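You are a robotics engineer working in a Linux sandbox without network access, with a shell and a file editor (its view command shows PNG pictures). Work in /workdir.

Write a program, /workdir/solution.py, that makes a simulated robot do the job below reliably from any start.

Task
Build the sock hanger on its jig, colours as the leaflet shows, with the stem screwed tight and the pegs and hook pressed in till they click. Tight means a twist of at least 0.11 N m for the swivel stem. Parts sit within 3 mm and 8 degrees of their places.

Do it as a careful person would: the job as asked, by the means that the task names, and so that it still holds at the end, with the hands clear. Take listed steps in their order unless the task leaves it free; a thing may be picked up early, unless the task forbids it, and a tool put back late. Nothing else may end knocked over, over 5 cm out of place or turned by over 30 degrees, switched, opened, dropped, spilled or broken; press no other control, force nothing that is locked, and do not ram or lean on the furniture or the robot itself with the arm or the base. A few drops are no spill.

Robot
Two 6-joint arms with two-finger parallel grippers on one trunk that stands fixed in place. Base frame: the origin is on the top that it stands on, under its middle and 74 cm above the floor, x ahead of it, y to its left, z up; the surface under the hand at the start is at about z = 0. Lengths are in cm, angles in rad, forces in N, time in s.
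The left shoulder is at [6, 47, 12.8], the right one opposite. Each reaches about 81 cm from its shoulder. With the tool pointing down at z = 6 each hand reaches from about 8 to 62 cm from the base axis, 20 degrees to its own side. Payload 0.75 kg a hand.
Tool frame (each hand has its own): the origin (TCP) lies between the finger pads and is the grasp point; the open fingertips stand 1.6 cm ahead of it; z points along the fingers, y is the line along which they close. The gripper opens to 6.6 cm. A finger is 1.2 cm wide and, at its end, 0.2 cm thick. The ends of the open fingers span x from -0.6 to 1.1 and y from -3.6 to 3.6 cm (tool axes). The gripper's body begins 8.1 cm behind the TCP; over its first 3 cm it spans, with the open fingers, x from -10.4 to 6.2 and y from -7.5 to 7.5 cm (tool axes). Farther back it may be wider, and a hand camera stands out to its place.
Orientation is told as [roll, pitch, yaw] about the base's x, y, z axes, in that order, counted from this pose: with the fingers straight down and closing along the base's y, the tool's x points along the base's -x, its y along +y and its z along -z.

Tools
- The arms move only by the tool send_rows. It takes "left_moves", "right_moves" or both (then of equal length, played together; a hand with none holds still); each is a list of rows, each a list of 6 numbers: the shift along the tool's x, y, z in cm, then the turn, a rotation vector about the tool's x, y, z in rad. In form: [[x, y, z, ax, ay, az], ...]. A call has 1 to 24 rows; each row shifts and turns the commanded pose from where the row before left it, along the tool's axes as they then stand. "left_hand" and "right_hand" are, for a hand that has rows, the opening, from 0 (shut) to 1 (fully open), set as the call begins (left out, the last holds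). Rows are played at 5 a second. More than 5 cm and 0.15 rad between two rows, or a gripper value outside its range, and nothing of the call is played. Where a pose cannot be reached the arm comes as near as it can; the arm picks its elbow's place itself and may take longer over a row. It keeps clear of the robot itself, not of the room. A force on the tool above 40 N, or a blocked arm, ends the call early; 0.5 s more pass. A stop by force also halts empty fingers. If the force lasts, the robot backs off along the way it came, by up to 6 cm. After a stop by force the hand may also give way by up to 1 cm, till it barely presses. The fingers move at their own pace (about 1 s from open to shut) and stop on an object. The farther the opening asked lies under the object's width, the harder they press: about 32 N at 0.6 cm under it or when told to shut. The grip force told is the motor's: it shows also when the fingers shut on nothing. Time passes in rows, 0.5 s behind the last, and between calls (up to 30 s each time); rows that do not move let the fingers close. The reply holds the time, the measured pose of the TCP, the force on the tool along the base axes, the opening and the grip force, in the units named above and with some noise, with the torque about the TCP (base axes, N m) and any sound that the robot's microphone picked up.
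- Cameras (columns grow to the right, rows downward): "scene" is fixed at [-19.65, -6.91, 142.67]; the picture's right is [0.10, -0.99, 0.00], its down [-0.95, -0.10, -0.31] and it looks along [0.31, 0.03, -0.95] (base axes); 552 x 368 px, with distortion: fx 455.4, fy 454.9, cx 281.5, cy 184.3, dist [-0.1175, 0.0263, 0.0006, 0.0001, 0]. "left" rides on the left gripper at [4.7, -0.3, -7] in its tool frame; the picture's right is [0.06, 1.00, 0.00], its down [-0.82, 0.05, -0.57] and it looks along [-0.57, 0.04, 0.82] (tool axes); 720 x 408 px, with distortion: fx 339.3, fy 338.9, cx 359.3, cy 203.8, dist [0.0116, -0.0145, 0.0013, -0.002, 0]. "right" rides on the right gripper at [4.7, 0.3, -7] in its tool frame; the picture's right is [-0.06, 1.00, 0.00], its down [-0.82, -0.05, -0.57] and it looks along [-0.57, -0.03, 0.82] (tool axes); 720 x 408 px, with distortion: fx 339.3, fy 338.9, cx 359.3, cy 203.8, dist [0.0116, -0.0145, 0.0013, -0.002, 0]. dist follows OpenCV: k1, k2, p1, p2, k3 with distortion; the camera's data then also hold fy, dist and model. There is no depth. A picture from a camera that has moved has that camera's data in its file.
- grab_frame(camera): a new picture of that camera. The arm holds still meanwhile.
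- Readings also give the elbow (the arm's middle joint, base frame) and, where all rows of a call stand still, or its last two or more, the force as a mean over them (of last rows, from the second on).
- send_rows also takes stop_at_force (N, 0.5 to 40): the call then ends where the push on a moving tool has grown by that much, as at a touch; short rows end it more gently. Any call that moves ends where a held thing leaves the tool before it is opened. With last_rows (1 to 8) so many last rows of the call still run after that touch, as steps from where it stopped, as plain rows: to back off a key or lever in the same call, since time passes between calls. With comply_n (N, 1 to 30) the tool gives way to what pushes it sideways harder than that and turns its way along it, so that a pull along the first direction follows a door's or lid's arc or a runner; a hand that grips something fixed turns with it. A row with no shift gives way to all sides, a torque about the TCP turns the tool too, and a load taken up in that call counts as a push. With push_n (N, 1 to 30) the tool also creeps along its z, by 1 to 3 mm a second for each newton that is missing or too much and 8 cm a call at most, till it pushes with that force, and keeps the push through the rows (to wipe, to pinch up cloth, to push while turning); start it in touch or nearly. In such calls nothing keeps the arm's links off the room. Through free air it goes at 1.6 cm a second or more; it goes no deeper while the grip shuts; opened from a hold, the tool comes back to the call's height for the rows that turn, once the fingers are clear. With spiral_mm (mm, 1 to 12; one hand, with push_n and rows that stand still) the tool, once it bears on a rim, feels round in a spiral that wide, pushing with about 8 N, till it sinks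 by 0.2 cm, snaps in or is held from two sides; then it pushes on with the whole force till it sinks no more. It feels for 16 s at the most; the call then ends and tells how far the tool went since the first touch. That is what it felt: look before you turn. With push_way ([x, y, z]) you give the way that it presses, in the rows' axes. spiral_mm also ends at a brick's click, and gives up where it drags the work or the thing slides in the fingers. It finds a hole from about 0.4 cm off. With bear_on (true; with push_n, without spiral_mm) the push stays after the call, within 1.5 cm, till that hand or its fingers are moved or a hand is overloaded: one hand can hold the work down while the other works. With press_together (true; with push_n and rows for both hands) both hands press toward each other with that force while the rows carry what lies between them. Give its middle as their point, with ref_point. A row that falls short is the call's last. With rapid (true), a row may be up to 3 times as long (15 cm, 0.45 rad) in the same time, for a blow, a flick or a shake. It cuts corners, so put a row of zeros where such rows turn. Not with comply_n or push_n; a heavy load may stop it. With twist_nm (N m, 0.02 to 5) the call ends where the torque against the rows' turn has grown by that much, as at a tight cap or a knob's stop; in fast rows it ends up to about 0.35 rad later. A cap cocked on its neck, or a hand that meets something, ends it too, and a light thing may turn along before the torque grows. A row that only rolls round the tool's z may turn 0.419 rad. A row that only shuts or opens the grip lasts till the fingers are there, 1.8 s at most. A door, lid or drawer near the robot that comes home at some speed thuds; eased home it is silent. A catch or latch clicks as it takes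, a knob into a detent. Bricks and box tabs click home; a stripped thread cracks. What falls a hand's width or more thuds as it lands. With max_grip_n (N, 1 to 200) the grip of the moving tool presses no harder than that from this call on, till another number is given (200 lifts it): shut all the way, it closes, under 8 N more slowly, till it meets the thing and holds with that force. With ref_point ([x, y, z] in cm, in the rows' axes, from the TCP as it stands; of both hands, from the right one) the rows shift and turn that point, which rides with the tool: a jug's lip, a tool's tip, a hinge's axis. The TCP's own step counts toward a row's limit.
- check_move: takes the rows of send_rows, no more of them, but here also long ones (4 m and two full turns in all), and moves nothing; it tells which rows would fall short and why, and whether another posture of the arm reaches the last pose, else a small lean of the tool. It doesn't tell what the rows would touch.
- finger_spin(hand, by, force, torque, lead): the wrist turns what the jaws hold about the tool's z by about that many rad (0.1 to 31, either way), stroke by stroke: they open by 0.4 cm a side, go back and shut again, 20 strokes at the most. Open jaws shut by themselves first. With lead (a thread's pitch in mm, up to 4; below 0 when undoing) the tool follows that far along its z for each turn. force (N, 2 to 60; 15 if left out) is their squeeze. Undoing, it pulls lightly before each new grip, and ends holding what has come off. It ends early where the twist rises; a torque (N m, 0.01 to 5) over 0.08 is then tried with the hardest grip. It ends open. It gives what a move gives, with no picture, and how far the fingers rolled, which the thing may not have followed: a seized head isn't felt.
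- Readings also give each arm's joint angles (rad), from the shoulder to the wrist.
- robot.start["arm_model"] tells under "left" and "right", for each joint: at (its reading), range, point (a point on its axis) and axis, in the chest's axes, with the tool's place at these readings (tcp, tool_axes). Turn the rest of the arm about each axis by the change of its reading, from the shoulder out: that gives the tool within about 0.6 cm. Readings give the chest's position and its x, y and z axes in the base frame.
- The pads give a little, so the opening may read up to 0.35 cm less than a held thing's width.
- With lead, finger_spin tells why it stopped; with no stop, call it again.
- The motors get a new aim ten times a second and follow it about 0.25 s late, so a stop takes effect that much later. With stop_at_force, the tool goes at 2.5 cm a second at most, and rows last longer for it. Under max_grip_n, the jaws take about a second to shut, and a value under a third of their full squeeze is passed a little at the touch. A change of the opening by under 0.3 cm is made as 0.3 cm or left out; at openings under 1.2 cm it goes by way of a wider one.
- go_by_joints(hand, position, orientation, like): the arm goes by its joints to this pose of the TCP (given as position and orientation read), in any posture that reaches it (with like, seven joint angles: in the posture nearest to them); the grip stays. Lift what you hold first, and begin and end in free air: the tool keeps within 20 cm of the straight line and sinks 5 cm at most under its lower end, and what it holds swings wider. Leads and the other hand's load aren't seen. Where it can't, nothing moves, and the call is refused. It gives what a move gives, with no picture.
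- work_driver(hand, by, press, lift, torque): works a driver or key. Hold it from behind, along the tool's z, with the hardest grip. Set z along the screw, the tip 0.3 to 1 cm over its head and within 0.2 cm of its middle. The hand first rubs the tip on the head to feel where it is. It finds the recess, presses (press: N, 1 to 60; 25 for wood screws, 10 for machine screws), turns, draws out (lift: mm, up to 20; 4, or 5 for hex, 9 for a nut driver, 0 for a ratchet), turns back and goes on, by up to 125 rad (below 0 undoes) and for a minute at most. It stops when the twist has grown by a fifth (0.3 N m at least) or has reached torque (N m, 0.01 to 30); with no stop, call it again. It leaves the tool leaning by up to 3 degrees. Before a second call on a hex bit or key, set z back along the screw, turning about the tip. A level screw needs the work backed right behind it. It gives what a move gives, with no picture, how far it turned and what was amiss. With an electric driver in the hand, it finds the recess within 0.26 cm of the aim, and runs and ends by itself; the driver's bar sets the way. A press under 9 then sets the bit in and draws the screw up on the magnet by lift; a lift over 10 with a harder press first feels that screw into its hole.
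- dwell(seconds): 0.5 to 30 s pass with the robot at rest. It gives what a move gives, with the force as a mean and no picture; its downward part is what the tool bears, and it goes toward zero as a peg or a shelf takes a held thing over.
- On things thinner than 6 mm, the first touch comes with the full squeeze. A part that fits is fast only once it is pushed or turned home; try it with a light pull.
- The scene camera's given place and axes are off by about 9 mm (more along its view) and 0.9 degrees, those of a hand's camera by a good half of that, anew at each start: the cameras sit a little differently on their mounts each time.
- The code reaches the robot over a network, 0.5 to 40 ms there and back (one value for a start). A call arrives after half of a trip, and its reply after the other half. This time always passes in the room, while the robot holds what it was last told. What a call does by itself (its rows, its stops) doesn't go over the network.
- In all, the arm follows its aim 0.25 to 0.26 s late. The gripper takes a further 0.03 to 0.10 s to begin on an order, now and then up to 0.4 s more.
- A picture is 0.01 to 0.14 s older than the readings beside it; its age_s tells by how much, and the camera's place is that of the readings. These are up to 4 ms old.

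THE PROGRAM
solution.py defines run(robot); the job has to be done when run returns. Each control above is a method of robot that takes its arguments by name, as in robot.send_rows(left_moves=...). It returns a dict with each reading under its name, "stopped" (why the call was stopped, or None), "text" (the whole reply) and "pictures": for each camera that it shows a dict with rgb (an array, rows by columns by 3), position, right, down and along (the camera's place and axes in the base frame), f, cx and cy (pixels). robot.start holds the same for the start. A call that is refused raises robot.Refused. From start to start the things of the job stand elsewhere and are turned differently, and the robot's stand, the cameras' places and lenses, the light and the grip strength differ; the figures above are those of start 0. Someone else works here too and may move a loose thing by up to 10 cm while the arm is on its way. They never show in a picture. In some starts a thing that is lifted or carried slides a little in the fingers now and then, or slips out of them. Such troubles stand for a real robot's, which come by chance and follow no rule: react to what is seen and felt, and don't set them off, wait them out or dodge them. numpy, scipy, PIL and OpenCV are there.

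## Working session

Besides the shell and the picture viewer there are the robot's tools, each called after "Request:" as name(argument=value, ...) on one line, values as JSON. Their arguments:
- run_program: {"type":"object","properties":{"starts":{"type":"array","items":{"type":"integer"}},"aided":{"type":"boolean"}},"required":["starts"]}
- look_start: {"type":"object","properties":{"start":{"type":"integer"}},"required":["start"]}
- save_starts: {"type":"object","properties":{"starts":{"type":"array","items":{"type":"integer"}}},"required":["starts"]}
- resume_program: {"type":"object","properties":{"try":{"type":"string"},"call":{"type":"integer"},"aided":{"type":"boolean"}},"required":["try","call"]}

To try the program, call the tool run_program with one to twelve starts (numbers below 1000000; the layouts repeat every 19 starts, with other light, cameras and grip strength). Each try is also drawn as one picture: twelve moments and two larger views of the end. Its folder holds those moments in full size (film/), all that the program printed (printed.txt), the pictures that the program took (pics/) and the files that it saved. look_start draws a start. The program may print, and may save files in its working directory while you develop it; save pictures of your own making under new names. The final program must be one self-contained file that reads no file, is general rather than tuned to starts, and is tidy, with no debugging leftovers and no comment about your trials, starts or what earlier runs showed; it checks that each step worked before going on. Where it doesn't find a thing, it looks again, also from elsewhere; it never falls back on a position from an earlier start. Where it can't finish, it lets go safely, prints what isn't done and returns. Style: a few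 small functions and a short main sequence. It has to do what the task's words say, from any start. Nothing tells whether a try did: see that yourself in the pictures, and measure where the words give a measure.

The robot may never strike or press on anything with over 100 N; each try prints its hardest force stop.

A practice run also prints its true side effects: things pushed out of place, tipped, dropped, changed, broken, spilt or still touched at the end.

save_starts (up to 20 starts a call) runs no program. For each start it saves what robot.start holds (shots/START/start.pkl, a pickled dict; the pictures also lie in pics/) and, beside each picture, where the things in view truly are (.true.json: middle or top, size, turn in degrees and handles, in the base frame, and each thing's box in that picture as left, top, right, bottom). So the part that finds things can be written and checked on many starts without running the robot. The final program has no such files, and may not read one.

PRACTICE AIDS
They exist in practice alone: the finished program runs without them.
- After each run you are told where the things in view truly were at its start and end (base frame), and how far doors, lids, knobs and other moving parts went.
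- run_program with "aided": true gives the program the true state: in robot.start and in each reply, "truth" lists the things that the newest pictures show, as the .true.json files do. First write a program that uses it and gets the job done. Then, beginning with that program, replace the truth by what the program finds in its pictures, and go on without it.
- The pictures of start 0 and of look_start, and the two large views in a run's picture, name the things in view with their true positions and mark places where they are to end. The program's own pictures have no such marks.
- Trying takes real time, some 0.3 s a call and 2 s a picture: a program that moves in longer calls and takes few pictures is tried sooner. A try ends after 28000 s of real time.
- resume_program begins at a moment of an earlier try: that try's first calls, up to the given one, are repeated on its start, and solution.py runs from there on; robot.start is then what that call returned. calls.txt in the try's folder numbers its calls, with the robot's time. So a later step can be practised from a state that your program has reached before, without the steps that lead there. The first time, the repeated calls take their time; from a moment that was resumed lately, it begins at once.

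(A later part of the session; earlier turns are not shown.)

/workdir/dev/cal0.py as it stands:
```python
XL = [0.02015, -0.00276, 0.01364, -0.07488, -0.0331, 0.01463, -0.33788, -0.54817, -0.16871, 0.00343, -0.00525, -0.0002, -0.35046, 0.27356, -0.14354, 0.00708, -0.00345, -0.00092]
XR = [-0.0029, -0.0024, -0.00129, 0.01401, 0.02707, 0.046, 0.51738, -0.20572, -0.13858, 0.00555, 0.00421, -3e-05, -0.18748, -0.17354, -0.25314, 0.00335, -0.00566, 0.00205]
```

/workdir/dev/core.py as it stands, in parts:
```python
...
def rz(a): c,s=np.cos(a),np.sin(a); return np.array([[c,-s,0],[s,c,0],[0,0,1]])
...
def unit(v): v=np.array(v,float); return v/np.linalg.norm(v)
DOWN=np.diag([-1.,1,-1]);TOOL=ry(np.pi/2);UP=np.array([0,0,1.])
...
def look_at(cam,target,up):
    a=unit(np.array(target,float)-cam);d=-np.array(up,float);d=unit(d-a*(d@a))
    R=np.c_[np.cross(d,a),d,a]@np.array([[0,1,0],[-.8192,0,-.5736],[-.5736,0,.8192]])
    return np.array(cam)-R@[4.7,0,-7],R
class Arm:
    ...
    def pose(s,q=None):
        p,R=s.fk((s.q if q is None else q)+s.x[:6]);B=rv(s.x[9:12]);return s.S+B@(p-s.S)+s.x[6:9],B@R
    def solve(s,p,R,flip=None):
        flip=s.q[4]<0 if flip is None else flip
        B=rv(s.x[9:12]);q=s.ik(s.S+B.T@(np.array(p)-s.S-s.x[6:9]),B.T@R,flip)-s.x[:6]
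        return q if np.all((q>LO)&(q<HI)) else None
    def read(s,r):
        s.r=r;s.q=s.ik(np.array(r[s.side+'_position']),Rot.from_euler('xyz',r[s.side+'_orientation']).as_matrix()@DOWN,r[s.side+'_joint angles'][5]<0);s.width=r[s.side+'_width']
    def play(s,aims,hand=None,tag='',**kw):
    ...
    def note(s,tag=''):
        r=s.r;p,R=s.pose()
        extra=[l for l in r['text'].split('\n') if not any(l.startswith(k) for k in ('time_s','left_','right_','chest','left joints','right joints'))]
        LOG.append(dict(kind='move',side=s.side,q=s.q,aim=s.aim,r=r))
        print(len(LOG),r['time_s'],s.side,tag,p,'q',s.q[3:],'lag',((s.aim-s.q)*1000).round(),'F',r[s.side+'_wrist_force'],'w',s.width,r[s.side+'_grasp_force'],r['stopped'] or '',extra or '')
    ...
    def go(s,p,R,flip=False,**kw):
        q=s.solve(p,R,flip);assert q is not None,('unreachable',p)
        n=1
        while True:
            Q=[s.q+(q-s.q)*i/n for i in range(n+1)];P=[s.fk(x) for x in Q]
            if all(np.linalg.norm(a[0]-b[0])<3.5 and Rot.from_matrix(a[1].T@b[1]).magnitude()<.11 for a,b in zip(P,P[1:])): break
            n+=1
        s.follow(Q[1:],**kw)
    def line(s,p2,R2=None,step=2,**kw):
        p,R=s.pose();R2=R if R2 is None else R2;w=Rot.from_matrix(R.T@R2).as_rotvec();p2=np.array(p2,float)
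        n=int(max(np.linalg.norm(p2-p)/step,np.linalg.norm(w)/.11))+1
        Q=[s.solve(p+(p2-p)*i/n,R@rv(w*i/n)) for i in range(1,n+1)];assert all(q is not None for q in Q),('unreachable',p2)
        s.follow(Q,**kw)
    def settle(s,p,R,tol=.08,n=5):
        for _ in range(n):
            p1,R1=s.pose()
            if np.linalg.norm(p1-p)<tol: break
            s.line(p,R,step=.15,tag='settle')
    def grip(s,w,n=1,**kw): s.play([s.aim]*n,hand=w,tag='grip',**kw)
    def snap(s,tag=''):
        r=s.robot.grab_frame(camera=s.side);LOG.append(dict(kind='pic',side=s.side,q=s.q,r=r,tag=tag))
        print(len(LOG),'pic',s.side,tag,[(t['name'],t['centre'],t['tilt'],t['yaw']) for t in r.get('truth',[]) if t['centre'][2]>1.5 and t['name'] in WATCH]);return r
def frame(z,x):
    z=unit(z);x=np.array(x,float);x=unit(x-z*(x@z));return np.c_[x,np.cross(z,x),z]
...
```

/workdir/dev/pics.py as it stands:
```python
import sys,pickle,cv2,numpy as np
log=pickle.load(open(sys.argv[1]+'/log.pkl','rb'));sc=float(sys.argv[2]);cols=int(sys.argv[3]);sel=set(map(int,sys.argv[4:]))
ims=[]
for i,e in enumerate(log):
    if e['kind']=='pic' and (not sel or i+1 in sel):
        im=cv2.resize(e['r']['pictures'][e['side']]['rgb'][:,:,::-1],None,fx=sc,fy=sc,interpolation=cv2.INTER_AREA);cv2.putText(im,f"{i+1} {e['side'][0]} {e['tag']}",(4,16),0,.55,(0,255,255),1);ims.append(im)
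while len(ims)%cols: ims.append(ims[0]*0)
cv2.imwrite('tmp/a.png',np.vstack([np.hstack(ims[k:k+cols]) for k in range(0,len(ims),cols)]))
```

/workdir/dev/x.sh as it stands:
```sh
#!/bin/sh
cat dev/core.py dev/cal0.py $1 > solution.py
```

Request:
resume_program(try="011_start0", call=63, aided=true)

```text
start 0: the program ran to its end; ended at 89 s after 19 calls; force stops 0; side effects: none; picture: runs/012_start0/film.png
truly, at the start (base frame, cm): hanging peg middle [43.4, 34.9, 0.8], turned -92.0 degrees; hanging peg middle [13.0, -24.4, 0.8], turned -22.0 degrees; hanging peg middle [12.9, 23.8, 0.8], turned -103.0 degrees; hanging peg middle [21.0, -35.3, 0.8], turned 23.0 degrees; hanging peg middle [31.4, -16.2, 0.9], turned -49.0 degrees; hanging peg middle [39.8, 18.0, 0.8], turned 131.0 degrees; hanging peg middle [42.5, -25.7, 0.8], turned 87.0 degrees; hanging peg middle [43.9, 30.4, 0.8], turned -122.0 degrees; hanging peg middle [26.2, 35.1, 0.8], turned -19.0 degrees; hanging peg middle [38.6, -16.4, 0.8], turned -126.0 degrees; hanging peg middle [36.3, 16.3, 0.9], turned -56.0 degrees; hanging peg middle [14.0, -12.8, 0.8], turned -29.0 degrees; swivel stem middle [38.7, 28.0, 10.5], turned -88.0 degrees; swivel hook middle [37.8, -27.0, 12.1], turned -90.0 degrees; hanger ring middle [31.0, 0.0, 8.9], turned -90.0 degrees; peg stand middle [29.5, -27.0, 4.3], turned -90.0 degrees
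truly, at the end (base frame, cm): hanging peg middle [43.4, 34.9, 0.8], turned -92.0 degrees; hanging peg middle [26.8, 4.2, 6.0], turned 123.0 degrees; hanging peg middle [21.0, -35.3, 0.8], turned 23.0 degrees; hanging peg middle [31.4, -16.2, 0.9], turned -49.0 degrees; hanging peg middle [39.8, 18.0, 0.8], turned 131.0 degrees; hanging peg middle [42.5, -25.7, 0.8], turned 87.0 degrees; hanging peg middle [43.9, 30.4, 0.8], turned -122.0 degrees; hanging peg middle [38.6, -16.4, 0.8], turned -126.0 degrees; hanging peg middle [36.3, 16.3, 0.9], turned -56.0 degrees; hanging peg middle [14.0, -12.8, 0.8], turned -29.0 degrees; swivel stem middle [38.7, 28.0, 10.5], turned -88.0 degrees; swivel hook middle [37.8, -27.0, 12.1], turned -90.0 degrees; hanger ring middle [31.1, 0.0, 8.9], turned -90.0 degrees; peg stand middle [30.4, 27.7, 4.3], turned -88.0 degrees; peg stand middle [29.5, -27.0, 4.3], turned -90.0 degrees; leaflet middle [62.3, -8.0, 13.3], turned -83.0 degrees
```

Request:
resume_program(try="011_start0", call=40, aided=true)

```text
start 0: the program ran to its end; ended at 73 s after 19 calls; force stops 0; side effects: none; picture: runs/013_start0/film.png
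truly, at the start (base frame, cm): hanging peg middle [43.4, 34.9, 0.8], turned -92.0 degrees; hanging peg middle [13.0, -24.4, 0.8], turned -22.0 degrees; hanging peg middle [12.9, 23.8, 0.8], turned -103.0 degrees; hanging peg middle [21.0, -35.3, 0.8], turned 23.0 degrees; hanging peg middle [31.4, -16.2, 0.9], turned -49.0 degrees; hanging peg middle [39.8, 18.0, 0.8], turned 131.0 degrees; hanging peg middle [42.5, -25.7, 0.8], turned 87.0 degrees; hanging peg middle [43.9, 30.4, 0.8], turned -122.0 degrees; hanging peg middle [26.2, 35.1, 0.8], turned -19.0 degrees; hanging peg middle [38.6, -16.4, 0.8], turned -126.0 degrees; hanging peg middle [36.3, 16.3, 0.9], turned -56.0 degrees; hanging peg middle [14.0, -12.8, 0.8], turned -29.0 degrees; swivel stem middle [38.7, 28.0, 10.5], turned -88.0 degrees; swivel hook middle [37.8, -27.0, 12.1], turned -90.0 degrees; hanger ring middle [31.0, 0.0, 8.9], turned -90.0 degrees; peg stand middle [29.5, -27.0, 4.3], turned -90.0 degrees
truly, at the end (base frame, cm): hanging peg middle [43.4, 34.9, 0.8], turned -92.0 degrees; hanging peg middle [26.9, 4.3, 6.0], turned 121.0 degrees; hanging peg middle [21.0, -35.3, 0.8], turned 23.0 degrees; hanging peg middle [31.4, -16.2, 0.9], turned -49.0 degrees; hanging peg middle [39.8, 18.0, 0.8], turned 131.0 degrees; hanging peg middle [42.5, -25.7, 0.8], turned 87.0 degrees; hanging peg middle [43.9, 30.4, 0.8], turned -122.0 degrees; hanging peg middle [38.6, -16.4, 0.8], turned -126.0 degrees; hanging peg middle [36.3, 16.3, 0.9], turned -56.0 degrees; hanging peg middle [14.0, -12.8, 0.8], turned -29.0 degrees; swivel stem middle [38.7, 28.0, 10.5], turned -88.0 degrees; swivel hook middle [37.8, -27.0, 12.1], turned -90.0 degrees; hanger ring middle [31.1, 0.0, 8.9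], turned -90.0 degrees; peg stand middle [30.4, 27.7, 4.3], turned -88.0 degrees; peg stand middle [29.5, -27.0, 4.3], turned -90.0 degrees; leaflet middle [62.3, -8.0, 13.3], turned -83.0 degrees
```

```bash
cd /workdir; for r in 012 013; do cut -c1-230 runs/${r}_start0/out.txt | grep -v settle; done; python3 - <<'E'
import pickle,cv2,numpy as np
log=pickle.load(open('runs/011_start0/log.pkl','rb'))
a=[cv2.resize(log[i-1]['r']['pictures']['right']['rgb'][110:260,290:440,::-1],None,fx=3,fy=3,interpolation=cv2.INTER_CUBIC) for i in (25,32,62)]
cv2.imwrite('tmp/a.png',np.hstack(a))
E
```

```text
1 73.8 left  [26.97  3.82 14.98] q [0.08 1.5  0.49] lag [-3. -3. 22. -2. -6. -5.] F [3.4, -6.0, 1.5] w 3.54 0.1  
2 76.5 left  [26.86  4.38 10.97] q [0.08 1.36 0.48] lag [-4. 33.  5. -3.  2.  2.] F [0.6, -0.3, 1.7] w 3.54 0.1  
5 pic right at [('hanging peg', [26.8, 4.2, 6.0], 0, 124.0), ('hanger ring', [31.0, -0.1, 8.9], 0, -90.0)]
6 80.4 left grip [26.91  3.99 10.27] q [0.09 1.37 0.48] lag [ 0. 12.  2.  1. -5. -1.] F [0.3, 0.8, 0.1] w 2.2 32.1  
7 pic right shut [('hanging peg', [26.8, 4.2, 6.0], 0, 123.0), ('hanger ring', [31.0, -0.1, 8.9], 0, -90.0)]
8 81.5 left pull [26.89  4.15 10.38] q [0.08 1.38 0.49] lag [ 2.  6. -1. -7. -2.  7.] F [0.6, -1.1, -1.9] w 2.2 31.9  
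9 pic right pull [('hanging peg', [26.8, 4.4, 6.1], 0, 124.0), ('hanger ring', [31.0, 0.1, 8.9], 0, -90.0)]
10 82.7 left pull [26.9   4.14 10.66] q [0.08 1.39 0.49] lag [ 1.  1. -3. -3.  1.  4.] F [-0.4, -1.0, -2.6] w 2.2 32.3  
11 pic right pull [('hanging peg', [26.8, 4.4, 6.4], 1, 124.0), ('hanger ring', [31.0, 0.1, 8.9], 0, -90.0)]
12 83.9 left pull [26.84  4.18 11.31] q [0.08 1.4  0.49] lag [-5.  4. -6.  6. -0. -5.] F [-0.4, 0.2, -3.7] w 2.2 31.8  
13 pic right pull [('hanging peg', [26.8, 4.4, 7.1], 0, 124.0), ('hanger ring', [31.0, 0.1, 8.9], 0, -90.0)]
14 84.8 left pull [27.04  4.13 11.83] q [0.08 1.41 0.49] lag [-3.  8.  0.  2. -6. -5.] F [-2.3, 2.5, -2.4] w 2.2 32.1  
15 pic right pull [('hanging peg', [26.9, 4.3, 7.6], 0, 124.0), ('hanger ring', [31.0, 0.1, 8.9], 0, -90.0)]
16 86.6 left  [26.98  3.98 10.77] q [0.08 1.37 0.48] lag [ 4. 25. 15. -4. -8.  1.] F [0.9, -0.3, 0.9] w 2.2 31.7  
17 87.5 left grip [27.03  4.   10.7 ] q [0.08 1.37 0.49] lag [  4.  23.  16.  -1. -10.  -2.] F [-0.1, 1.6, 1.1] w 3.6 0.1  
18 88.7 left  [26.81  4.29 13.71] q [0.08 1.48 0.49] lag [  3.   7. -11.   0.   4.  -0.] F [0.4, 0.9, -3.3] w 3.6 0.1  
19 pic right end [('hanging peg', [26.8, 4.2, 6.0], 0, 123.0), ('hanger ring', [31.1, 0.0, 8.9], 0, -90.0)]
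1 58.3 left  [26.83  4.26 14.34] q [0.08 1.5  0.49] lag [-2. -8. -3.  3. -9. -6.] F [-0.1, 1.0, -2.0] w 3.54 0.1  
2 60.6 left  [26.96  3.87 10.91] q [0.08 1.37 0.48] lag [-2. 13. 13.  0. -8.  1.] F [1.1, -0.6, 1.5] w 3.54 0.1  
5 pic right at [('hanging peg', [26.7, 4.3, 6.0], 0, 124.0), ('hanger ring', [31.0, 0.0, 8.9], 0, -90.0)]
6 64.5 left grip [26.83  4.17 10.2 ] q [0.08 1.38 0.49] lag [-6. 14. -3.  4. -5.  3.] F [-2.7, 3.7, 0.3] w 2.2 32.2  
7 pic right shut [('hanging peg', [26.8, 4.3, 6.0], 0, 124.0), ('hanger ring', [31.0, 0.0, 8.9], 0, -90.0)]
8 65.6 left pull [26.88  4.05 10.36] q [0.08 1.38 0.48] lag [-7. -4. -3.  0. -3.  2.] F [-0.1, -0.2, -1.0] w 2.2 31.6  
9 pic right pull [('hanging peg', [26.8, 4.2, 6.2], 0, 123.0), ('hanger ring', [31.0, 0.0, 8.9], 0, -90.0)]
10 67.0 left pull [26.9   4.22 10.61] q [0.08 1.39 0.49] lag [ -7. -11.  -4.  -3.  -5.  10.] F [-0.3, -0.7, -2.8] w 2.2 32.1  
11 pic right pull [('hanging peg', [26.9, 4.4, 6.4], 0, 123.0), ('hanger ring', [31.1, 0.1, 8.9], 0, -90.0)]
12 68.3 left pull [26.95  4.09 11.28] q [0.08 1.4  0.49] lag [ -6. -14.   3.  -2. -11.   9.] F [-0.3, 0.3, -2.5] w 2.2 32.4  
13 pic right pull [('hanging peg', [26.9, 4.2, 7.1], 0, 123.0), ('hanger ring', [31.1, 0.1, 8.9], 0, -90.0)]
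14 69.3 left pull [26.97  4.08 11.86] q [0.08 1.4  0.49] lag [-6. -7.  2. -2. -7.  3.] F [0.4, 0.1, -1.9] w 2.23 31.4  
15 pic right pull [('hanging peg', [26.9, 4.2, 7.7], 1, 123.0), ('hanger ring', [31.1, 0.0, 8.9], 0, -90.0)]
16 71.3 left  [26.94  4.06 10.76] q [0.08 1.37 0.48] lag [-6. 14. 12.  2. -8.  1.] F [-0.3, 0.3, 1.7] w 2.23 32.2  
17 72.2 left grip [26.93  4.06 10.71] q [0.08 1.37 0.48] lag [-6. 13. 12.  1. -9. -0.] F [-0.1, -1.5, 1.6] w 3.62 0.1  
18 73.3 left  [26.83  4.33 13.68] q [0.08 1.49 0.48] lag [-7. -7. -9.  0. -4.  8.] F [-0.2, 0.7, -3.2] w 3.62 0.0  
19 pic right end [('hanging peg', [26.9, 4.3, 6.0], 0, 121.0), ('hanger ring', [31.1, 0.0, 8.9], 0, -90.0)]
```

View /workdir/tmp/a.png

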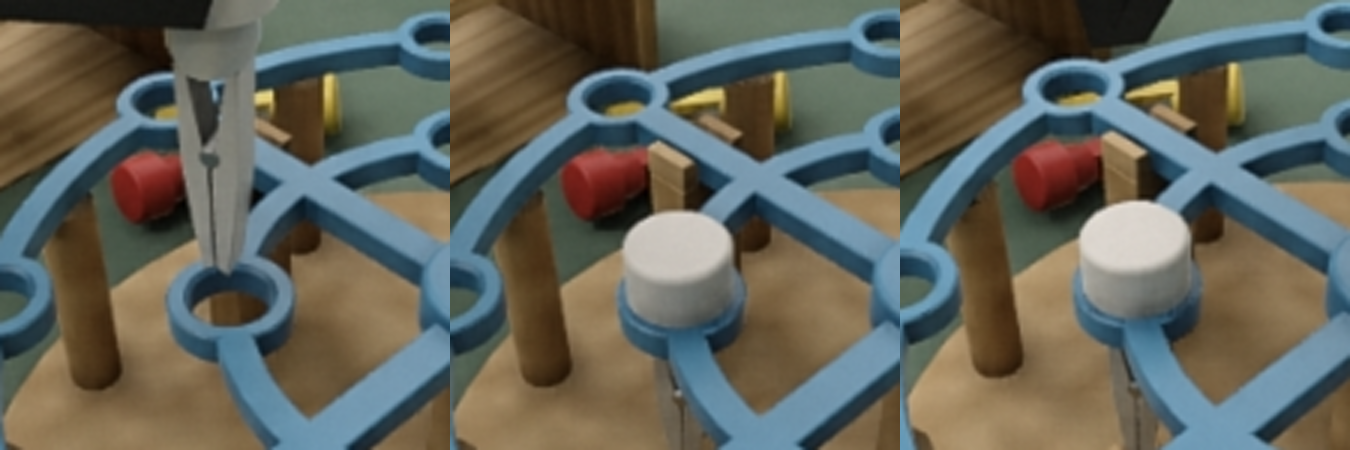

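```bash
cd /workdir; cat > dev/e8.py <<'E'
def job(robot,L,R):
    global WATCH;WATCH=['hanging peg']
    eye=np.array([31-4.243,4.243,8.4]);Rt=DOWN@rz(.6);p=eye+UP*1.95-Rt@[.2,0,0]
    L.line(p+UP*4,Rt,hand=3.6);L.line(p,Rt,step=.5);L.settle(p,Rt,n=2);L.grip(0);R.snap('shut')
    for f in (10,20,30):
        L.play([L.aim]*10,push_n=f,tag='push %d'%f);R.snap('push')
    for k in range(8):
        L.read(robot.send_rows(left_moves=[[0,0,0,0,0,.04]]*10,push_n=20,ref_point=[.2,0,0]));L.aim=L.q.copy();L.note('turn');R.snap('turn')
    p,Rt=L.pose()
    L.line(p+UP*1,Rt,step=.3,tag='pull');R.snap('pull')
    L.line(p,Rt,step=.3);L.grip(3.6);L.line(p+UP*4,Rt);R.snap('end')
E
dev/x.sh dev/e8.py
```

```text
(no output)
```

Request:
resume_program(try="011_start0", call=40, aided=true)

```text
start 0: the program ran to its end; ended at 98 s after 34 calls; force stops 0; side effects: none; picture: runs/014_start0/film.png
truly, at the start (base frame, cm): hanging peg middle [43.4, 34.9, 0.8], turned -92.0 degrees; hanging peg middle [13.0, -24.4, 0.8], turned -22.0 degrees; hanging peg middle [12.9, 23.8, 0.8], turned -103.0 degrees; hanging peg middle [21.0, -35.3, 0.8], turned 23.0 degrees; hanging peg middle [31.4, -16.2, 0.9], turned -49.0 degrees; hanging peg middle [39.8, 18.0, 0.8], turned 131.0 degrees; hanging peg middle [42.5, -25.7, 0.8], turned 87.0 degrees; hanging peg middle [43.9, 30.4, 0.8], turned -122.0 degrees; hanging peg middle [26.2, 35.1, 0.8], turned -19.0 degrees; hanging peg middle [38.6, -16.4, 0.8], turned -126.0 degrees; hanging peg middle [36.3, 16.3, 0.9], turned -56.0 degrees; hanging peg middle [14.0, -12.8, 0.8], turned -29.0 degrees; swivel stem middle [38.7, 28.0, 10.5], turned -88.0 degrees; swivel hook middle [37.8, -27.0, 12.1],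 turned -90.0 degrees; hanger ring middle [31.0, 0.0, 8.9], turned -90.0 degrees; peg stand middle [29.5, -27.0, 4.3], turned -90.0 degrees
truly, at the end (base frame, cm): hanging peg middle [43.4, 34.9, 0.8], turned -92.0 degrees; hanging peg middle [26.8, 4.2, 6.0], turned -58.0 degrees; hanging peg middle [21.0, -35.3, 0.8], turned 23.0 degrees; hanging peg middle [31.4, -16.2, 0.9], turned -49.0 degrees; hanging peg middle [39.8, 18.0, 0.8], turned 131.0 degrees; hanging peg middle [43.9, 30.4, 0.8], turned -122.0 degrees; hanging peg middle [38.6, -16.4, 0.8], turned -126.0 degrees; hanging peg middle [36.3, 16.3, 0.9], turned -56.0 degrees; hanging peg middle [14.0, -12.8, 0.8], turned -29.0 degrees; swivel stem middle [38.7, 28.0, 10.5], turned -88.0 degrees; swivel hook middle [37.8, -27.0, 12.1], turned -90.0 degrees; hanger ring middle [31.0, 0.1, 8.9], turned -90.0 degrees; peg stand middle [30.4, 27.7, 4.3], turned -88.0 degrees; peg stand middle [29.5, -27.0, 4.3], turned -90.0 degrees; leaflet middle [62.3, -8.0, 13.3], turned -83.0 degrees
```

```bash
cd /workdir; for r in 014; do cut -c1-330 runs/${r}_start0/out.txt | grep -v settle; done
```

```text
1 58.3 left  [26.82  4.28 14.3 ] q [0.08 1.5  0.49] lag [-1. -8. -4.  2. -9. -6.] F [0.0, 1.0, -2.1] w 3.54 0.1  
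2 60.6 left  [26.96  3.86 11.06] q [0.08 1.37 0.48] lag [-1. 16. 13. -1. -9.  1.] F [0.8, -0.1, 1.7] w 3.54 0.1  
5 64.4 left grip [26.82  4.19 10.2 ] q [0.08 1.38 0.49] lag [ -5.  13.   0.   2. -11.  -2.] F [-1.5, 4.4, 0.1] w 2.2 32.1  
6 pic right shut [('hanging peg', [26.8, 4.3, 6.0], 0, 123.0)]
7 67.0 left push 10 [26.88  3.97 10.17] q [0.08 1.36 0.49] lag [0. 0. 0. 0. 0. 0.] F [-0.1, 1.4, 10.2] w 2.2 32.6  
8 pic right push [('hanging peg', [26.9, 4.1, 6.0], 0, 123.0)]
9 69.5 left push 20 [26.87  3.97 10.16] q [0.08 1.35 0.49] lag [0. 0. 0. 0. 0. 0.] F [-3.4, 8.3, 22.6] w 2.2 32.4  
10 pic right push [('hanging peg', [26.9, 4.1, 6.0], 0, 123.0)]
11 72.1 left push 30 [26.88  3.97 10.09] q [0.08 1.33 0.48] lag [0. 0. 0. 0. 0. 0.] F [-4.2, 10.4, 31.1] w 2.23 32.2  
12 pic right push [('hanging peg', [26.9, 4.1, 6.0], 0, 123.0)]
13 74.9 left turn [26.81  3.9   9.93] q [0.08 1.33 0.09] lag [0. 0. 0. 0. 0. 0.] F [-5.2, 9.3, 20.7] w 2.23 31.5  
14 pic right turn [('hanging peg', [26.8, 4.1, 6.0], 0, 101.0)]
15 77.5 left turn [26.82  3.88  9.93] q [ 0.08  1.32 -0.31] lag [0. 0. 0. 0. 0. 0.] F [-1.3, 6.4, 19.3] w 2.23 32.2  
16 pic right turn [('hanging peg', [26.9, 4.1, 6.0], 0, 79.0)]
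17 80.1 left turn [26.76  3.85  9.94] q [ 0.08  1.32 -0.7 ] lag [0. 0. 0. 0. 0. 0.] F [-4.1, 8.2, 21.0] w 2.23 32.2  
18 pic right turn [('hanging peg', [26.8, 4.1, 6.0], 1, 56.0)]
19 82.7 left turn [26.71  3.86  9.95] q [ 0.08  1.32 -1.1 ] lag [0. 0. 0. 0. 0. 0.] F [-4.0, 8.6, 18.4] w 2.23 32.1  
20 pic right turn [('hanging peg', [26.9, 4.1, 6.0], 1, 34.0)]
21 85.2 left turn [26.63  3.91  9.95] q [ 0.08  1.32 -1.5 ] lag [0. 0. 0. 0. 0. 0.] F [-3.5, 9.2, 19.7] w 2.23 31.5  
22 pic right turn [('hanging peg', [26.9, 4.1, 6.0], 1, 11.0)]
23 87.8 left turn [26.62  3.96  9.94] q [ 0.08  1.32 -1.9 ] lag [0. 0. 0. 0. 0. 0.] F [-1.4, 5.9, 22.1] w 2.26 31.8  
24 pic right turn [('hanging peg', [26.8, 4.1, 6.0], 1, -12.0)]
25 90.4 left turn [26.65  4.02  9.91] q [ 0.08  1.32 -2.3 ] lag [0. 0. 0. 0. 0. 0.] F [-3.2, 9.1, 21.2] w 2.23 32.2  
26 pic right turn [('hanging peg', [26.8, 4.1, 6.0], 0, -35.0)]
27 92.9 left turn [26.67  4.07  9.9 ] q [ 0.08  1.32 -2.7 ] lag [0. 0. 0. 0. 0. 0.] F [-3.3, 8.5, 24.4] w 2.23 32.2  
28 pic right turn [('hanging peg', [26.8, 4.1, 6.0], 0, -58.0)]
29 94.5 left pull [26.68  4.07  9.92] q [ 0.08  1.32 -2.71] lag [ -1. -18. -20.   1.  24.   3.] F [-1.9, 5.4, 8.1] w 2.23 32.0  
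30 pic right pull [('hanging peg', [26.8, 4.1, 6.0], 0, -58.0)]
31 95.5 left  [26.68  4.06  9.92] q [ 0.08  1.32 -2.71] lag [ -1. -21.  -3.   2.  12.  11.] F [-0.3, 1.8, 12.9] w 2.23 32.0  
32 96.4 left grip [26.28  3.64  9.95] q [ 0.09  1.31 -2.71] lag [ -9. -21.  -2.  -4.  21.   9.] F [-0.5, -1.5, 10.3] w 3.6 0.1  
33 97.5 left  [26.68  4.72 11.86] q [ 0.08  1.43 -2.71] lag [ -8. -49. -39.  -6.  29.  12.] F [-0.3, 0.8, -2.6] w 3.62 0.1  
34 pic right end [('hanging peg', [26.8, 4.2, 6.0], 0, -58.0)]
```

View /workdir/runs/011_start0/film.png

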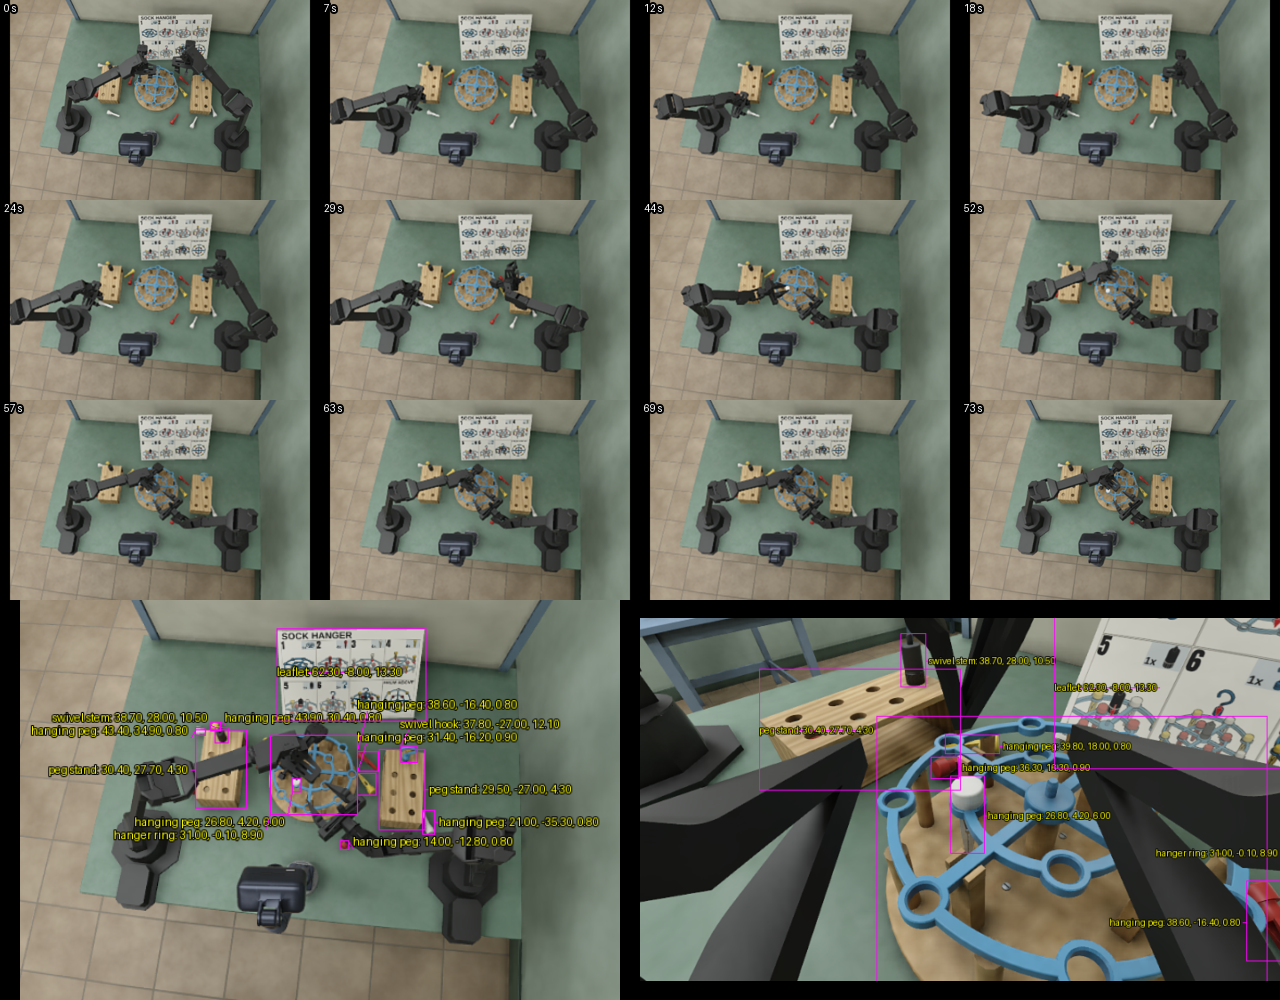

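```bash
cd /workdir; sed -n 18,24p runs/011_start0/calls.txt | tr '\n' ';'; cat > dev/e8.py <<'E'
def job(robot,L,R):
    a=np.array([.95,0,.31]);t=np.array([-.5,0,.7]);eye=np.array([31,11.5,8.4])
    f=unit([25,-35.5,0]);Ri=frame(-UP,-f)@frame(a,[1,0,0]).T
    def at(z): return eye+UP*(7.6+z)-Ri@t
    L.go(at(8),Ri,flip=True,tag='cross');L.line(at(1.2),Ri);L.settle(at(1.2),Ri,n=2);R.snap('hover')
    L.line(at(-2.2),Ri,step=.5);R.snap('in')
    L.grip(3.4);R.snap('released');L.line(at(3),Ri);R.snap('up')
    L.line(at(7),Ri)
    L.go(eye+UP*12,DOWN@rz(.6),hand=.8,tag='cross');L.line(eye+UP*6);L.settle(eye+UP*4.5-DOWN@rz(.6)@[.2,0,0],DOWN@rz(.6),n=2);R.snap('above')
    p0,R0=L.pose();lag=L.aim-L.q
    for k in range(1,16):
        L.play([L.solve(p0-UP*(1+.4*k),R0)+lag]*2,tag='press')
        if k%3==0: R.snap('press')
        if L.r['stopped'] or L.r['left_wrist_force'][2]>30: break
    L.play([L.solve(p0-UP*3,R0)+lag,L.solve(p0,R0)+lag,L.solve(p0+UP*3,R0)+lag]);R.snap('end')
E
dev/x.sh dev/e8.py
```

```text
18 23.5 s send_rows;19 23.5 s grab_frame;20 28.9 s send_rows;21 32.8 s send_rows;22 38.2 s send_rows;23 39.3 s send_rows;24 40.8 s send_rows;
```

Request:
resume_program(try="011_start0", call=21, aided=true)

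```text
start 0: the program ran to its end; ended at 67 s after 30 calls; force stops 0; side effects: none; picture: runs/015_start0/film.png
truly, at the start (base frame, cm): hanging peg middle [43.4, 34.9, 0.8], turned -92.0 degrees; hanging peg middle [13.0, -24.4, 0.8], turned -22.0 degrees; hanging peg middle [12.9, 23.8, 0.8], turned -103.0 degrees; hanging peg middle [21.0, -35.3, 0.8], turned 23.0 degrees; hanging peg middle [31.4, -16.2, 0.9], turned -49.0 degrees; hanging peg middle [39.8, 18.0, 0.8], turned 131.0 degrees; hanging peg middle [42.5, -25.7, 0.8], turned 87.0 degrees; hanging peg middle [43.9, 30.4, 0.8], turned -122.0 degrees; hanging peg middle [26.2, 35.1, 0.8], turned -19.0 degrees; hanging peg middle [38.6, -16.4, 0.8], turned -126.0 degrees; hanging peg middle [36.3, 16.3, 0.9], turned -56.0 degrees; hanging peg middle [14.0, -12.8, 0.8], turned -29.0 degrees; swivel stem middle [38.7, 28.0, 10.5], turned -88.0 degrees; swivel hook middle [37.8, -27.0, 12.1], turned -90.0 degrees; hanger ring middle [31.0, 0.0, 8.9], turned -90.0 degrees; peg stand middle [29.5, -27.0, 4.3], turned -90.0 degrees
truly, at the end (base frame, cm): hanging peg middle [43.4, 34.9, 0.8], turned -92.0 degrees; hanging peg middle [31.1, 11.5, 6.0], turned 119.0 degrees; hanging peg middle [21.0, -35.3, 0.8], turned 23.0 degrees; hanging peg middle [31.4, -16.2, 0.9], turned -49.0 degrees; hanging peg middle [39.8, 18.0, 0.8], turned 131.0 degrees; hanging peg middle [42.5, -25.7, 0.8], turned 87.0 degrees; hanging peg middle [43.9, 30.4, 0.8], turned -122.0 degrees; hanging peg middle [26.2, 35.1, 0.8], turned -19.0 degrees; hanging peg middle [38.6, -16.4, 0.8], turned -126.0 degrees; hanging peg middle [36.3, 16.3, 0.9], turned -56.0 degrees; hanging peg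 middle [14.0, -12.8, 0.8], turned -29.0 degrees; swivel stem middle [38.7, 28.0, 10.5], turned -88.0 degrees; swivel hook middle [37.8, -27.0, 12.1], turned -90.0 degrees; hanger ring middle [31.0, 0.0, 8.9], turned -90.0 degrees; peg stand middle [30.4, 27.7, 4.3], turned -88.0 degrees; peg stand middle [29.5, -27.0, 4.3], turned -90.0 degrees
```

```bash
cd /workdir; for r in 015; do cut -c1-330 runs/${r}_start0/out.txt | grep -v settle; done
```

```text
1 39.2 left cross [30.86 12.28 23.89] q [-0.13 -0.09  0.17] lag [  2.   5.  15. -24. -16.  24.] F [1.0, -0.3, 2.7] w 2.23 32.8  
2 40.7 left  [30.34 12.12 17.32] q [-0.02 -0.37  0.07] lag [  8.  18.  19.   2. -32.   2.] F [0.7, -0.5, 1.4] w 2.23 31.9  
5 pic right hover [('hanging peg', [31.1, 11.8, 13.0], 1, 124.0)]
6 45.4 left  [30.62 12.06 13.99] q [ 0.01 -0.54  0.03] lag [  1.  16.  15.  -0. -16.   1.] F [-0.5, 0.0, 3.1] w 2.23 32.5  
7 pic right in [('hanging peg', [31.2, 11.5, 10.3], 1, 123.0)]
8 46.3 left grip [30.52 11.99 13.86] q [ 0.   -0.54  0.04] lag [  1.  12.  15.  11. -15.  -7.] F [0.3, -1.0, 2.1] w 3.42 0.1  
9 pic right released [('hanging peg', [31.2, 11.5, 10.3], 0, 123.0)]
10 47.7 left  [30.5  12.31 18.17] q [-0.04 -0.31  0.08] lag [  9.  -7.  -4.  28.  -8. -18.] F [0.0, -0.3, -2.6] w 3.42 0.1  
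11 pic right up [('hanging peg', [31.2, 11.5, 10.3], 0, 123.0)]
12 49.1 left  [30.28 12.07 22.74] q [-0.05 -0.15  0.12] lag [  2.  -5.  -8. -19.  -4.  18.] F [0.9, -0.1, -3.0] w 3.42 0.0  
13 52.3 left cross [31.36 11.42 20.54] q [0.07 1.61 0.34] lag [ 1.  1.  5.  3. -5.  3.] F [-3.0, 4.0, -2.7] w 0.87 0.0  
14 53.8 left  [31.1  11.46 14.76] q [0.07 1.41 0.35] lag [  2.   6.  22.   1. -13.  -0.] F [1.9, -1.4, 3.9] w 0.87 0.5  
17 pic right above [('hanging peg', [31.2, 11.5, 7.5], 1, 122.0)]
18 59.2 left press [31.31 11.36 12.2 ] q [0.08 1.34 0.32] lag [ -1.  -1.  34.   1. -25.  -4.] F [-0.1, -1.3, 10.3] w 0.87 0.1  
19 60.1 left press [31.23 11.35 11.98] q [0.09 1.32 0.32] lag [ -2.   6.  31.   0. -23.  -4.] F [-0.1, -1.7, 10.9] w 0.87 0.1  
20 61.0 left press [31.3  11.33 11.81] q [0.08 1.31 0.32] lag [ -2.  11.  31.   4. -21.  -3.] F [1.0, 0.5, 14.4] w 0.87 0.8  
21 pic right press [('hanging peg', [31.0, 11.5, 6.5], 4, 121.0)]
22 62.0 left press [31.29 11.35 11.58] q [0.08 1.3  0.31] lag [ -2.  15.  32.   3. -24.  -1.] F [-0.6, 0.8, 11.3] w 0.87 1.0  
23 62.9 left press [31.25 11.39 11.35] q [0.08 1.29 0.31] lag [ -2.  17.  34.   2. -30.  -2.] F [-1.3, 1.8, 16.3] w 0.87 0.7  ['heard: snap']
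24 63.9 left press [31.22 11.42 11.31] q [0.08 1.28 0.31] lag [ -2.  27.  31.   2. -30.  -1.] F [-3.2, 4.2, 20.2] w 0.87 0.5  
25 pic right press [('hanging peg', [31.1, 11.5, 6.0], 0, 120.0)]
26 64.8 left press [31.21 11.42 11.3 ] q [0.08 1.28 0.31] lag [ -2.  32.  38.   2. -41.  -1.] F [-5.2, 7.3, 26.7] w 0.87 0.6  
27 65.8 left press [31.21 11.42 11.29] q [0.08 1.28 0.31] lag [ -2.  39.  42.   3. -48.  -1.] F [-6.5, 8.4, 31.2] w 0.87 0.6  
28 66.9 left  [31.09 11.66 14.89] q [0.08 1.45 0.32] lag [ -1. -20.   4.   2.  -6.  -2.] F [-0.3, 1.1, -1.7] w 0.87 0.1  
29 pic right end [('hanging peg', [31.1, 11.5, 6.0], 0, 119.0)]
```

```bash
cd /workdir
cat > dev/e9.py <<'E'
def job(robot,L,R):
    global WATCH;WATCH=['swivel stem','hanger ring']
    R.go([28,-30,30],DOWN)
    s=np.array([38.7,28,12.]);Rt=DOWN@rz(.5)
    L.go(s+UP*12,Rt,hand=4.6);L.line(s+UP*4);L.settle(s+UP*4,Rt,n=3);L.snap('pre');L.line(s,Rt,step=.6);L.settle(s,Rt,n=3);L.snap('at');L.grip(0);L.snap('shut')
    p,_=L.pose();L.line(p+UP*3,step=.5);L.line(p+UP*9);L.snap('lifted')
    c=np.array([31,0,0.])
    R.go(*look_at(np.array([18,-10,22.]),c+[0,0,8],UP))
    L.go(c+UP*21,Rt);L.line(c+UP*15.6,Rt,step=1);L.settle(c+UP*15.6,Rt,n=4);L.snap('hover');R.snap('hover')
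    for z in (15,14.6,14.2,13.8,13.4,13):
        L.line(c+UP*z,Rt,step=.2,tag='down');R.snap('down')
        if L.r['left_wrist_force'][2]>7: break
    for k in range(5):
        L.read(robot.finger_spin(hand='left',by=6.28,force=20,torque=.16,lead=1.5));L.aim=L.q.copy();L.note('spin');R.snap('spin')
E
dev/x.sh dev/e9.py
```

```text
(no output)
```

Request:
run_program(starts=[0], aided=true)

```text
start 0: the program ran to its end; ended at 295 s after 49 calls; force stops 0; side effects: none; picture: runs/016_start0/film.png
truly, at the start (base frame, cm): hanging peg middle [43.4, 34.9, 0.8], turned -92.0 degrees; hanging peg middle [13.0, -24.4, 0.8], turned -22.0 degrees; hanging peg middle [12.9, 23.8, 0.8], turned -103.0 degrees; hanging peg middle [21.0, -35.3, 0.8], turned 23.0 degrees; hanging peg middle [31.4, -16.2, 0.9], turned -49.0 degrees; hanging peg middle [39.8, 18.0, 0.8], turned 131.0 degrees; hanging peg middle [42.5, -25.7, 0.8], turned 87.0 degrees; hanging peg middle [43.9, 30.4, 0.8], turned -122.0 degrees; hanging peg middle [26.2, 35.1, 0.8], turned -19.0 degrees; hanging peg middle [38.6, -16.4, 0.8], turned -126.0 degrees; hanging peg middle [36.3, 16.3, 0.9], turned -56.0 degrees; hanging peg middle [14.0, -12.8, 0.8], turned -29.0 degrees; swivel stem middle [38.7, 28.0, 10.5], turned -88.0 degrees; swivel hook middle [37.8, -27.0, 12.1], turned -90.0 degrees; hanger ring middle [31.0, 0.0, 8.9], turned -90.0 degrees; peg stand middle [29.5, -27.0, 4.3], turned -90.0 degrees
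truly, at the end (base frame, cm): hanging peg middle [43.4, 34.9, 0.8], turned -92.0 degrees; hanging peg middle [12.9, 23.8, 0.8], turned -103.0 degrees; hanging peg middle [21.0, -35.3, 0.8], turned 23.0 degrees; hanging peg middle [31.4, -16.2, 0.9], turned -49.0 degrees; hanging peg middle [39.8, 18.0, 0.8], turned 131.0 degrees; hanging peg middle [43.9, 30.4, 0.8], turned -122.0 degrees; hanging peg middle [26.2, 35.1, 0.8], turned -19.0 degrees; hanging peg middle [38.6, -16.4, 0.8], turned -126.0 degrees; hanging peg middle [36.3, 16.3, 0.9], turned -56.0 degrees; hanging peg middle [14.0, -12.8, 0.8], turned -29.0 degrees; swivel stem middle [30.9, 0.0, 12.1], turned -164.0 degrees; swivel hook middle [37.8, -27.0, 12.1], turned -90.0 degrees; hanger ring middle [30.9, 0.0, 8.9], turned -90.0 degrees; peg stand middle [29.5, -27.0, 4.3], turned -90.0 degrees; peg stand middle [30.4, 27.7, 4.3], turned -87.0 degrees; leaflet middle [62.3, -8.0, 13.3], turned -83.0 degrees
```

```bash
cd /workdir; for r in 016; do cut -c1-600 runs/${r}_start0/out.txt | grep -v settle; done;  python3 dev/pics.py runs/016_start0 .5 4
```

```text
1 1.7 right  [ 28.03 -29.97  29.9 ] q [-0.02  1.76  0.63] lag [-2. -4.  0. -6.  5.  0.] F [2.3, 2.5, 3.1] w 6.61 0.1  
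2 4.1 left  [38.73 27.94 23.83] q [ 0.09  1.67 -0.01] lag [  2. -12.   8.  -9.  -6.  -8.] F [4.2, -2.2, 2.1] w 4.61 0.0  
3 5.6 left  [38.66 28.01 16.14] q [ 0.1   1.41 -0.02] lag [  3.   6.   5. -12.  -2.   5.] F [0.3, 0.1, 2.1] w 4.61 0.0  
7 pic left pre [('swivel stem', [38.7, 28.0, 10.5], 0, -88.0)]
8 10.8 left  [38.75 27.83 12.33] q [ 0.08  1.28 -0.01] lag [ 3.  6.  7. -9. -8. -1.] F [0.5, -0.2, 1.8] w 4.61 0.1  
12 pic left at [('swivel stem', [38.7, 28.0, 10.5], 0, -88.0)]
13 15.3 left grip [38.77 27.95 11.96] q [ 0.08  1.27 -0.01] lag [  2.   9. -14. -13.  -2.  10.] F [-2.5, 1.3, -0.7] w 2.44 32.0  
14 pic left shut [('swivel stem', [38.8, 28.1, 10.5], 0, -88.0)]
15 17.5 left  [38.71 28.06 14.65] q [ 0.08  1.37 -0.01] lag [  2.  -9. -17. -12.   2.   9.] F [0.1, 0.5, -2.9] w 2.44 31.8  
16 19.0 left  [38.89 27.97 20.89] q [ 0.08  1.57 -0.  ] lag [  5. -11. -17. -11.   5.   7.] F [-0.2, 0.4, -3.5] w 2.44 31.9  
17 pic left lifted [('swivel stem', [38.9, 28.0, 19.4], 0, -87.0)]
18 28.1 right  [23.26 -6.   17.07] q [-2.09  1.06 -0.65] lag [ 6. 12.  6. -9. -2.  7.] F [0.9, 1.0, 2.0] w 6.61 0.0  
19 30.7 left  [30.45 -0.21 21.44] q [0.07 1.97 0.56] lag [-4.  3. -6.  0. -3.  2.] F [-2.3, 4.5, -2.2] w 2.44 32.2  
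20 32.6 left  [31.36 -0.05 14.98] q [0.08 1.7  0.55] lag [ -7. -25.  15.   3.  -8.  -2.] F [4.6, -8.1, 2.1] w 2.44 31.8  
25 pic left hover [('swivel stem', [30.9, -0.1, 13.8], 0, -91.0), ('hanger ring', [31.0, 0.0, 8.9], 0, -90.0)]
26 pic right hover [('swivel stem', [30.9, -0.1, 13.8], 0, -91.0), ('hanger ring', [31.0, 0.0, 8.9], 0, -90.0)]
27 39.5 left down [31.04  0.01 15.03] q [0.08 1.68 0.55] lag [-3. -0. 12. -2. -6.  0.] F [0.7, -1.6, 1.3] w 2.44 31.8  
28 pic right down [('swivel stem', [31.0, 0.1, 13.4], 0, -90.0), ('hanger ring', [31.0, 0.0, 8.9], 0, -90.0)]
29 40.9 left down [31.04 -0.   14.32] q [0.08 1.66 0.56] lag [ -1. -15.  10.  -4.  -3.  -1.] F [3.6, -6.5, 0.6] w 2.44 31.7  
30 pic right down [('swivel stem', [31.0, 0.1, 12.6], 1, -91.0), ('hanger ring', [31.1, 0.1, 8.9], 0, -90.0)]
31 41.8 left down [31.03 -0.05 14.22] q [0.08 1.65 0.56] lag [ -1. -20.  18.   1.  -8.  -4.] F [3.6, -6.1, 0.5] w 2.44 31.9  
32 pic right down [('swivel stem', [31.0, 0.1, 12.6], 0, -91.0), ('hanger ring', [31.0, 0.1, 8.9], 0, -90.0)]
33 43.2 left down [31.03 -0.05 14.18] q [0.08 1.62 0.56] lag [-2. -9. 12.  2.  1. -6.] F [4.6, -7.7, 5.3] w 2.44 31.5  
34 pic right down [('swivel stem', [31.0, 0.1, 12.5], 0, -91.0), ('hanger ring', [31.0, 0.1, 8.9], 0, -90.0)]
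35 44.8 left down [31.03 -0.03 14.17] q [0.08 1.62 0.55] lag [-2. 17. 12.  4.  5. -6.] F [0.5, -1.5, 7.0] w 2.44 32.2  
36 pic right down [('swivel stem', [31.0, 0.1, 12.5], 0, -91.0), ('hanger ring', [31.0, 0.1, 8.9], 0, -90.0)]
37 46.7 left down [31.03 -0.05 14.16] q [0.08 1.62 0.55] lag [-3. 31. 26.  6. -5. -2.] F [0.2, 1.4, 16.3] w 2.44 31.6  
38 pic right down [('swivel stem', [31.0, 0.1, 12.5], 0, -91.0), ('hanger ring', [31.0, 0.1, 8.9], 0, -90.0)]
39 102.9 left spin [31.13 -0.41 16.91] q [ 0.09  1.9  -0.66] lag [0. 0. 0. 0. 0. 0.] F [3.8, -8.6, 2.3] w 6.58 0.1 the force on the tool changed by as much as was asked; the commanded pose is now the measured one ['stopped: the force on the tool changed by as much as was asked; the commanded pose is now the measured one', 'fingers rolled: 3.543', 'strokes: 4']
40 pic right spin [('swivel stem', [31.0, 0.1, 12.4], 0, 67.0), ('hanger ring', [31.0, 0.1, 8.9], 0, -90.0)]
41 133.4 left spin [30.84  0.02 16.41] q [ 0.08  1.85 -3.06] lag [0. 0. 0. 0. 0. 0.] F [-2.6, 5.0, -0.4] w 0.64 22.2 the arm has no room for the strokes ['fingers rolled: 2.164', 'strokes: 5', 'stopped: the arm has no room for the strokes']
42 pic right spin [('swivel stem', [30.9, 0.0, 12.4], 0, -49.0), ('hanger ring', [30.9, 0.0, 9.0], 0, -90.0)]
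43 214.1 left spin [31.37 -0.34 15.74] q [ 0.08  1.89 -2.61] lag [0. 0. 0. 0. 0. 0.] F [3.2, -8.4, 2.3] w 6.61 0.0  ['fingers rolled: 2.81', 'strokes: 5']
44 pic right spin [('swivel stem', [31.0, 0.0, 12.3], 0, 159.0), ('hanger ring', [31.0, 0.0, 8.9], 0, -90.0)]
45 216.3 left spin [31.26 -0.3  15.76] q [ 0.09  1.88 -2.61] lag [0. 0. 0. 0. 0. 0.] F [-2.9, 3.7, -2.1] w 0.75 16.4 the grip shut on nothing ['fingers rolled: 0.0', 'strokes: 0', 'stopped: the grip shut on nothing']
46 pic right spin [('swivel stem', [31.0, 0.0, 12.3], 0, 160.0), ('hanger ring', [31.0, 0.0, 8.9], 0, -90.0)]
47 294.6 left spin [30.95 -0.1  14.02] q [ 0.08  1.78 -2.61] lag [0. 0. 0. 0. 0. 0.] F [4.2, -6.0, 0.1] w 6.61 0.2  ['fingers rolled: 5.707', 'strokes: 4']
48 pic right spin [('swivel stem', [30.9, 0.0, 12.1], 0, -164.0), ('hanger ring', [30.9, 0.0, 8.9], 0, -90.0)]
```

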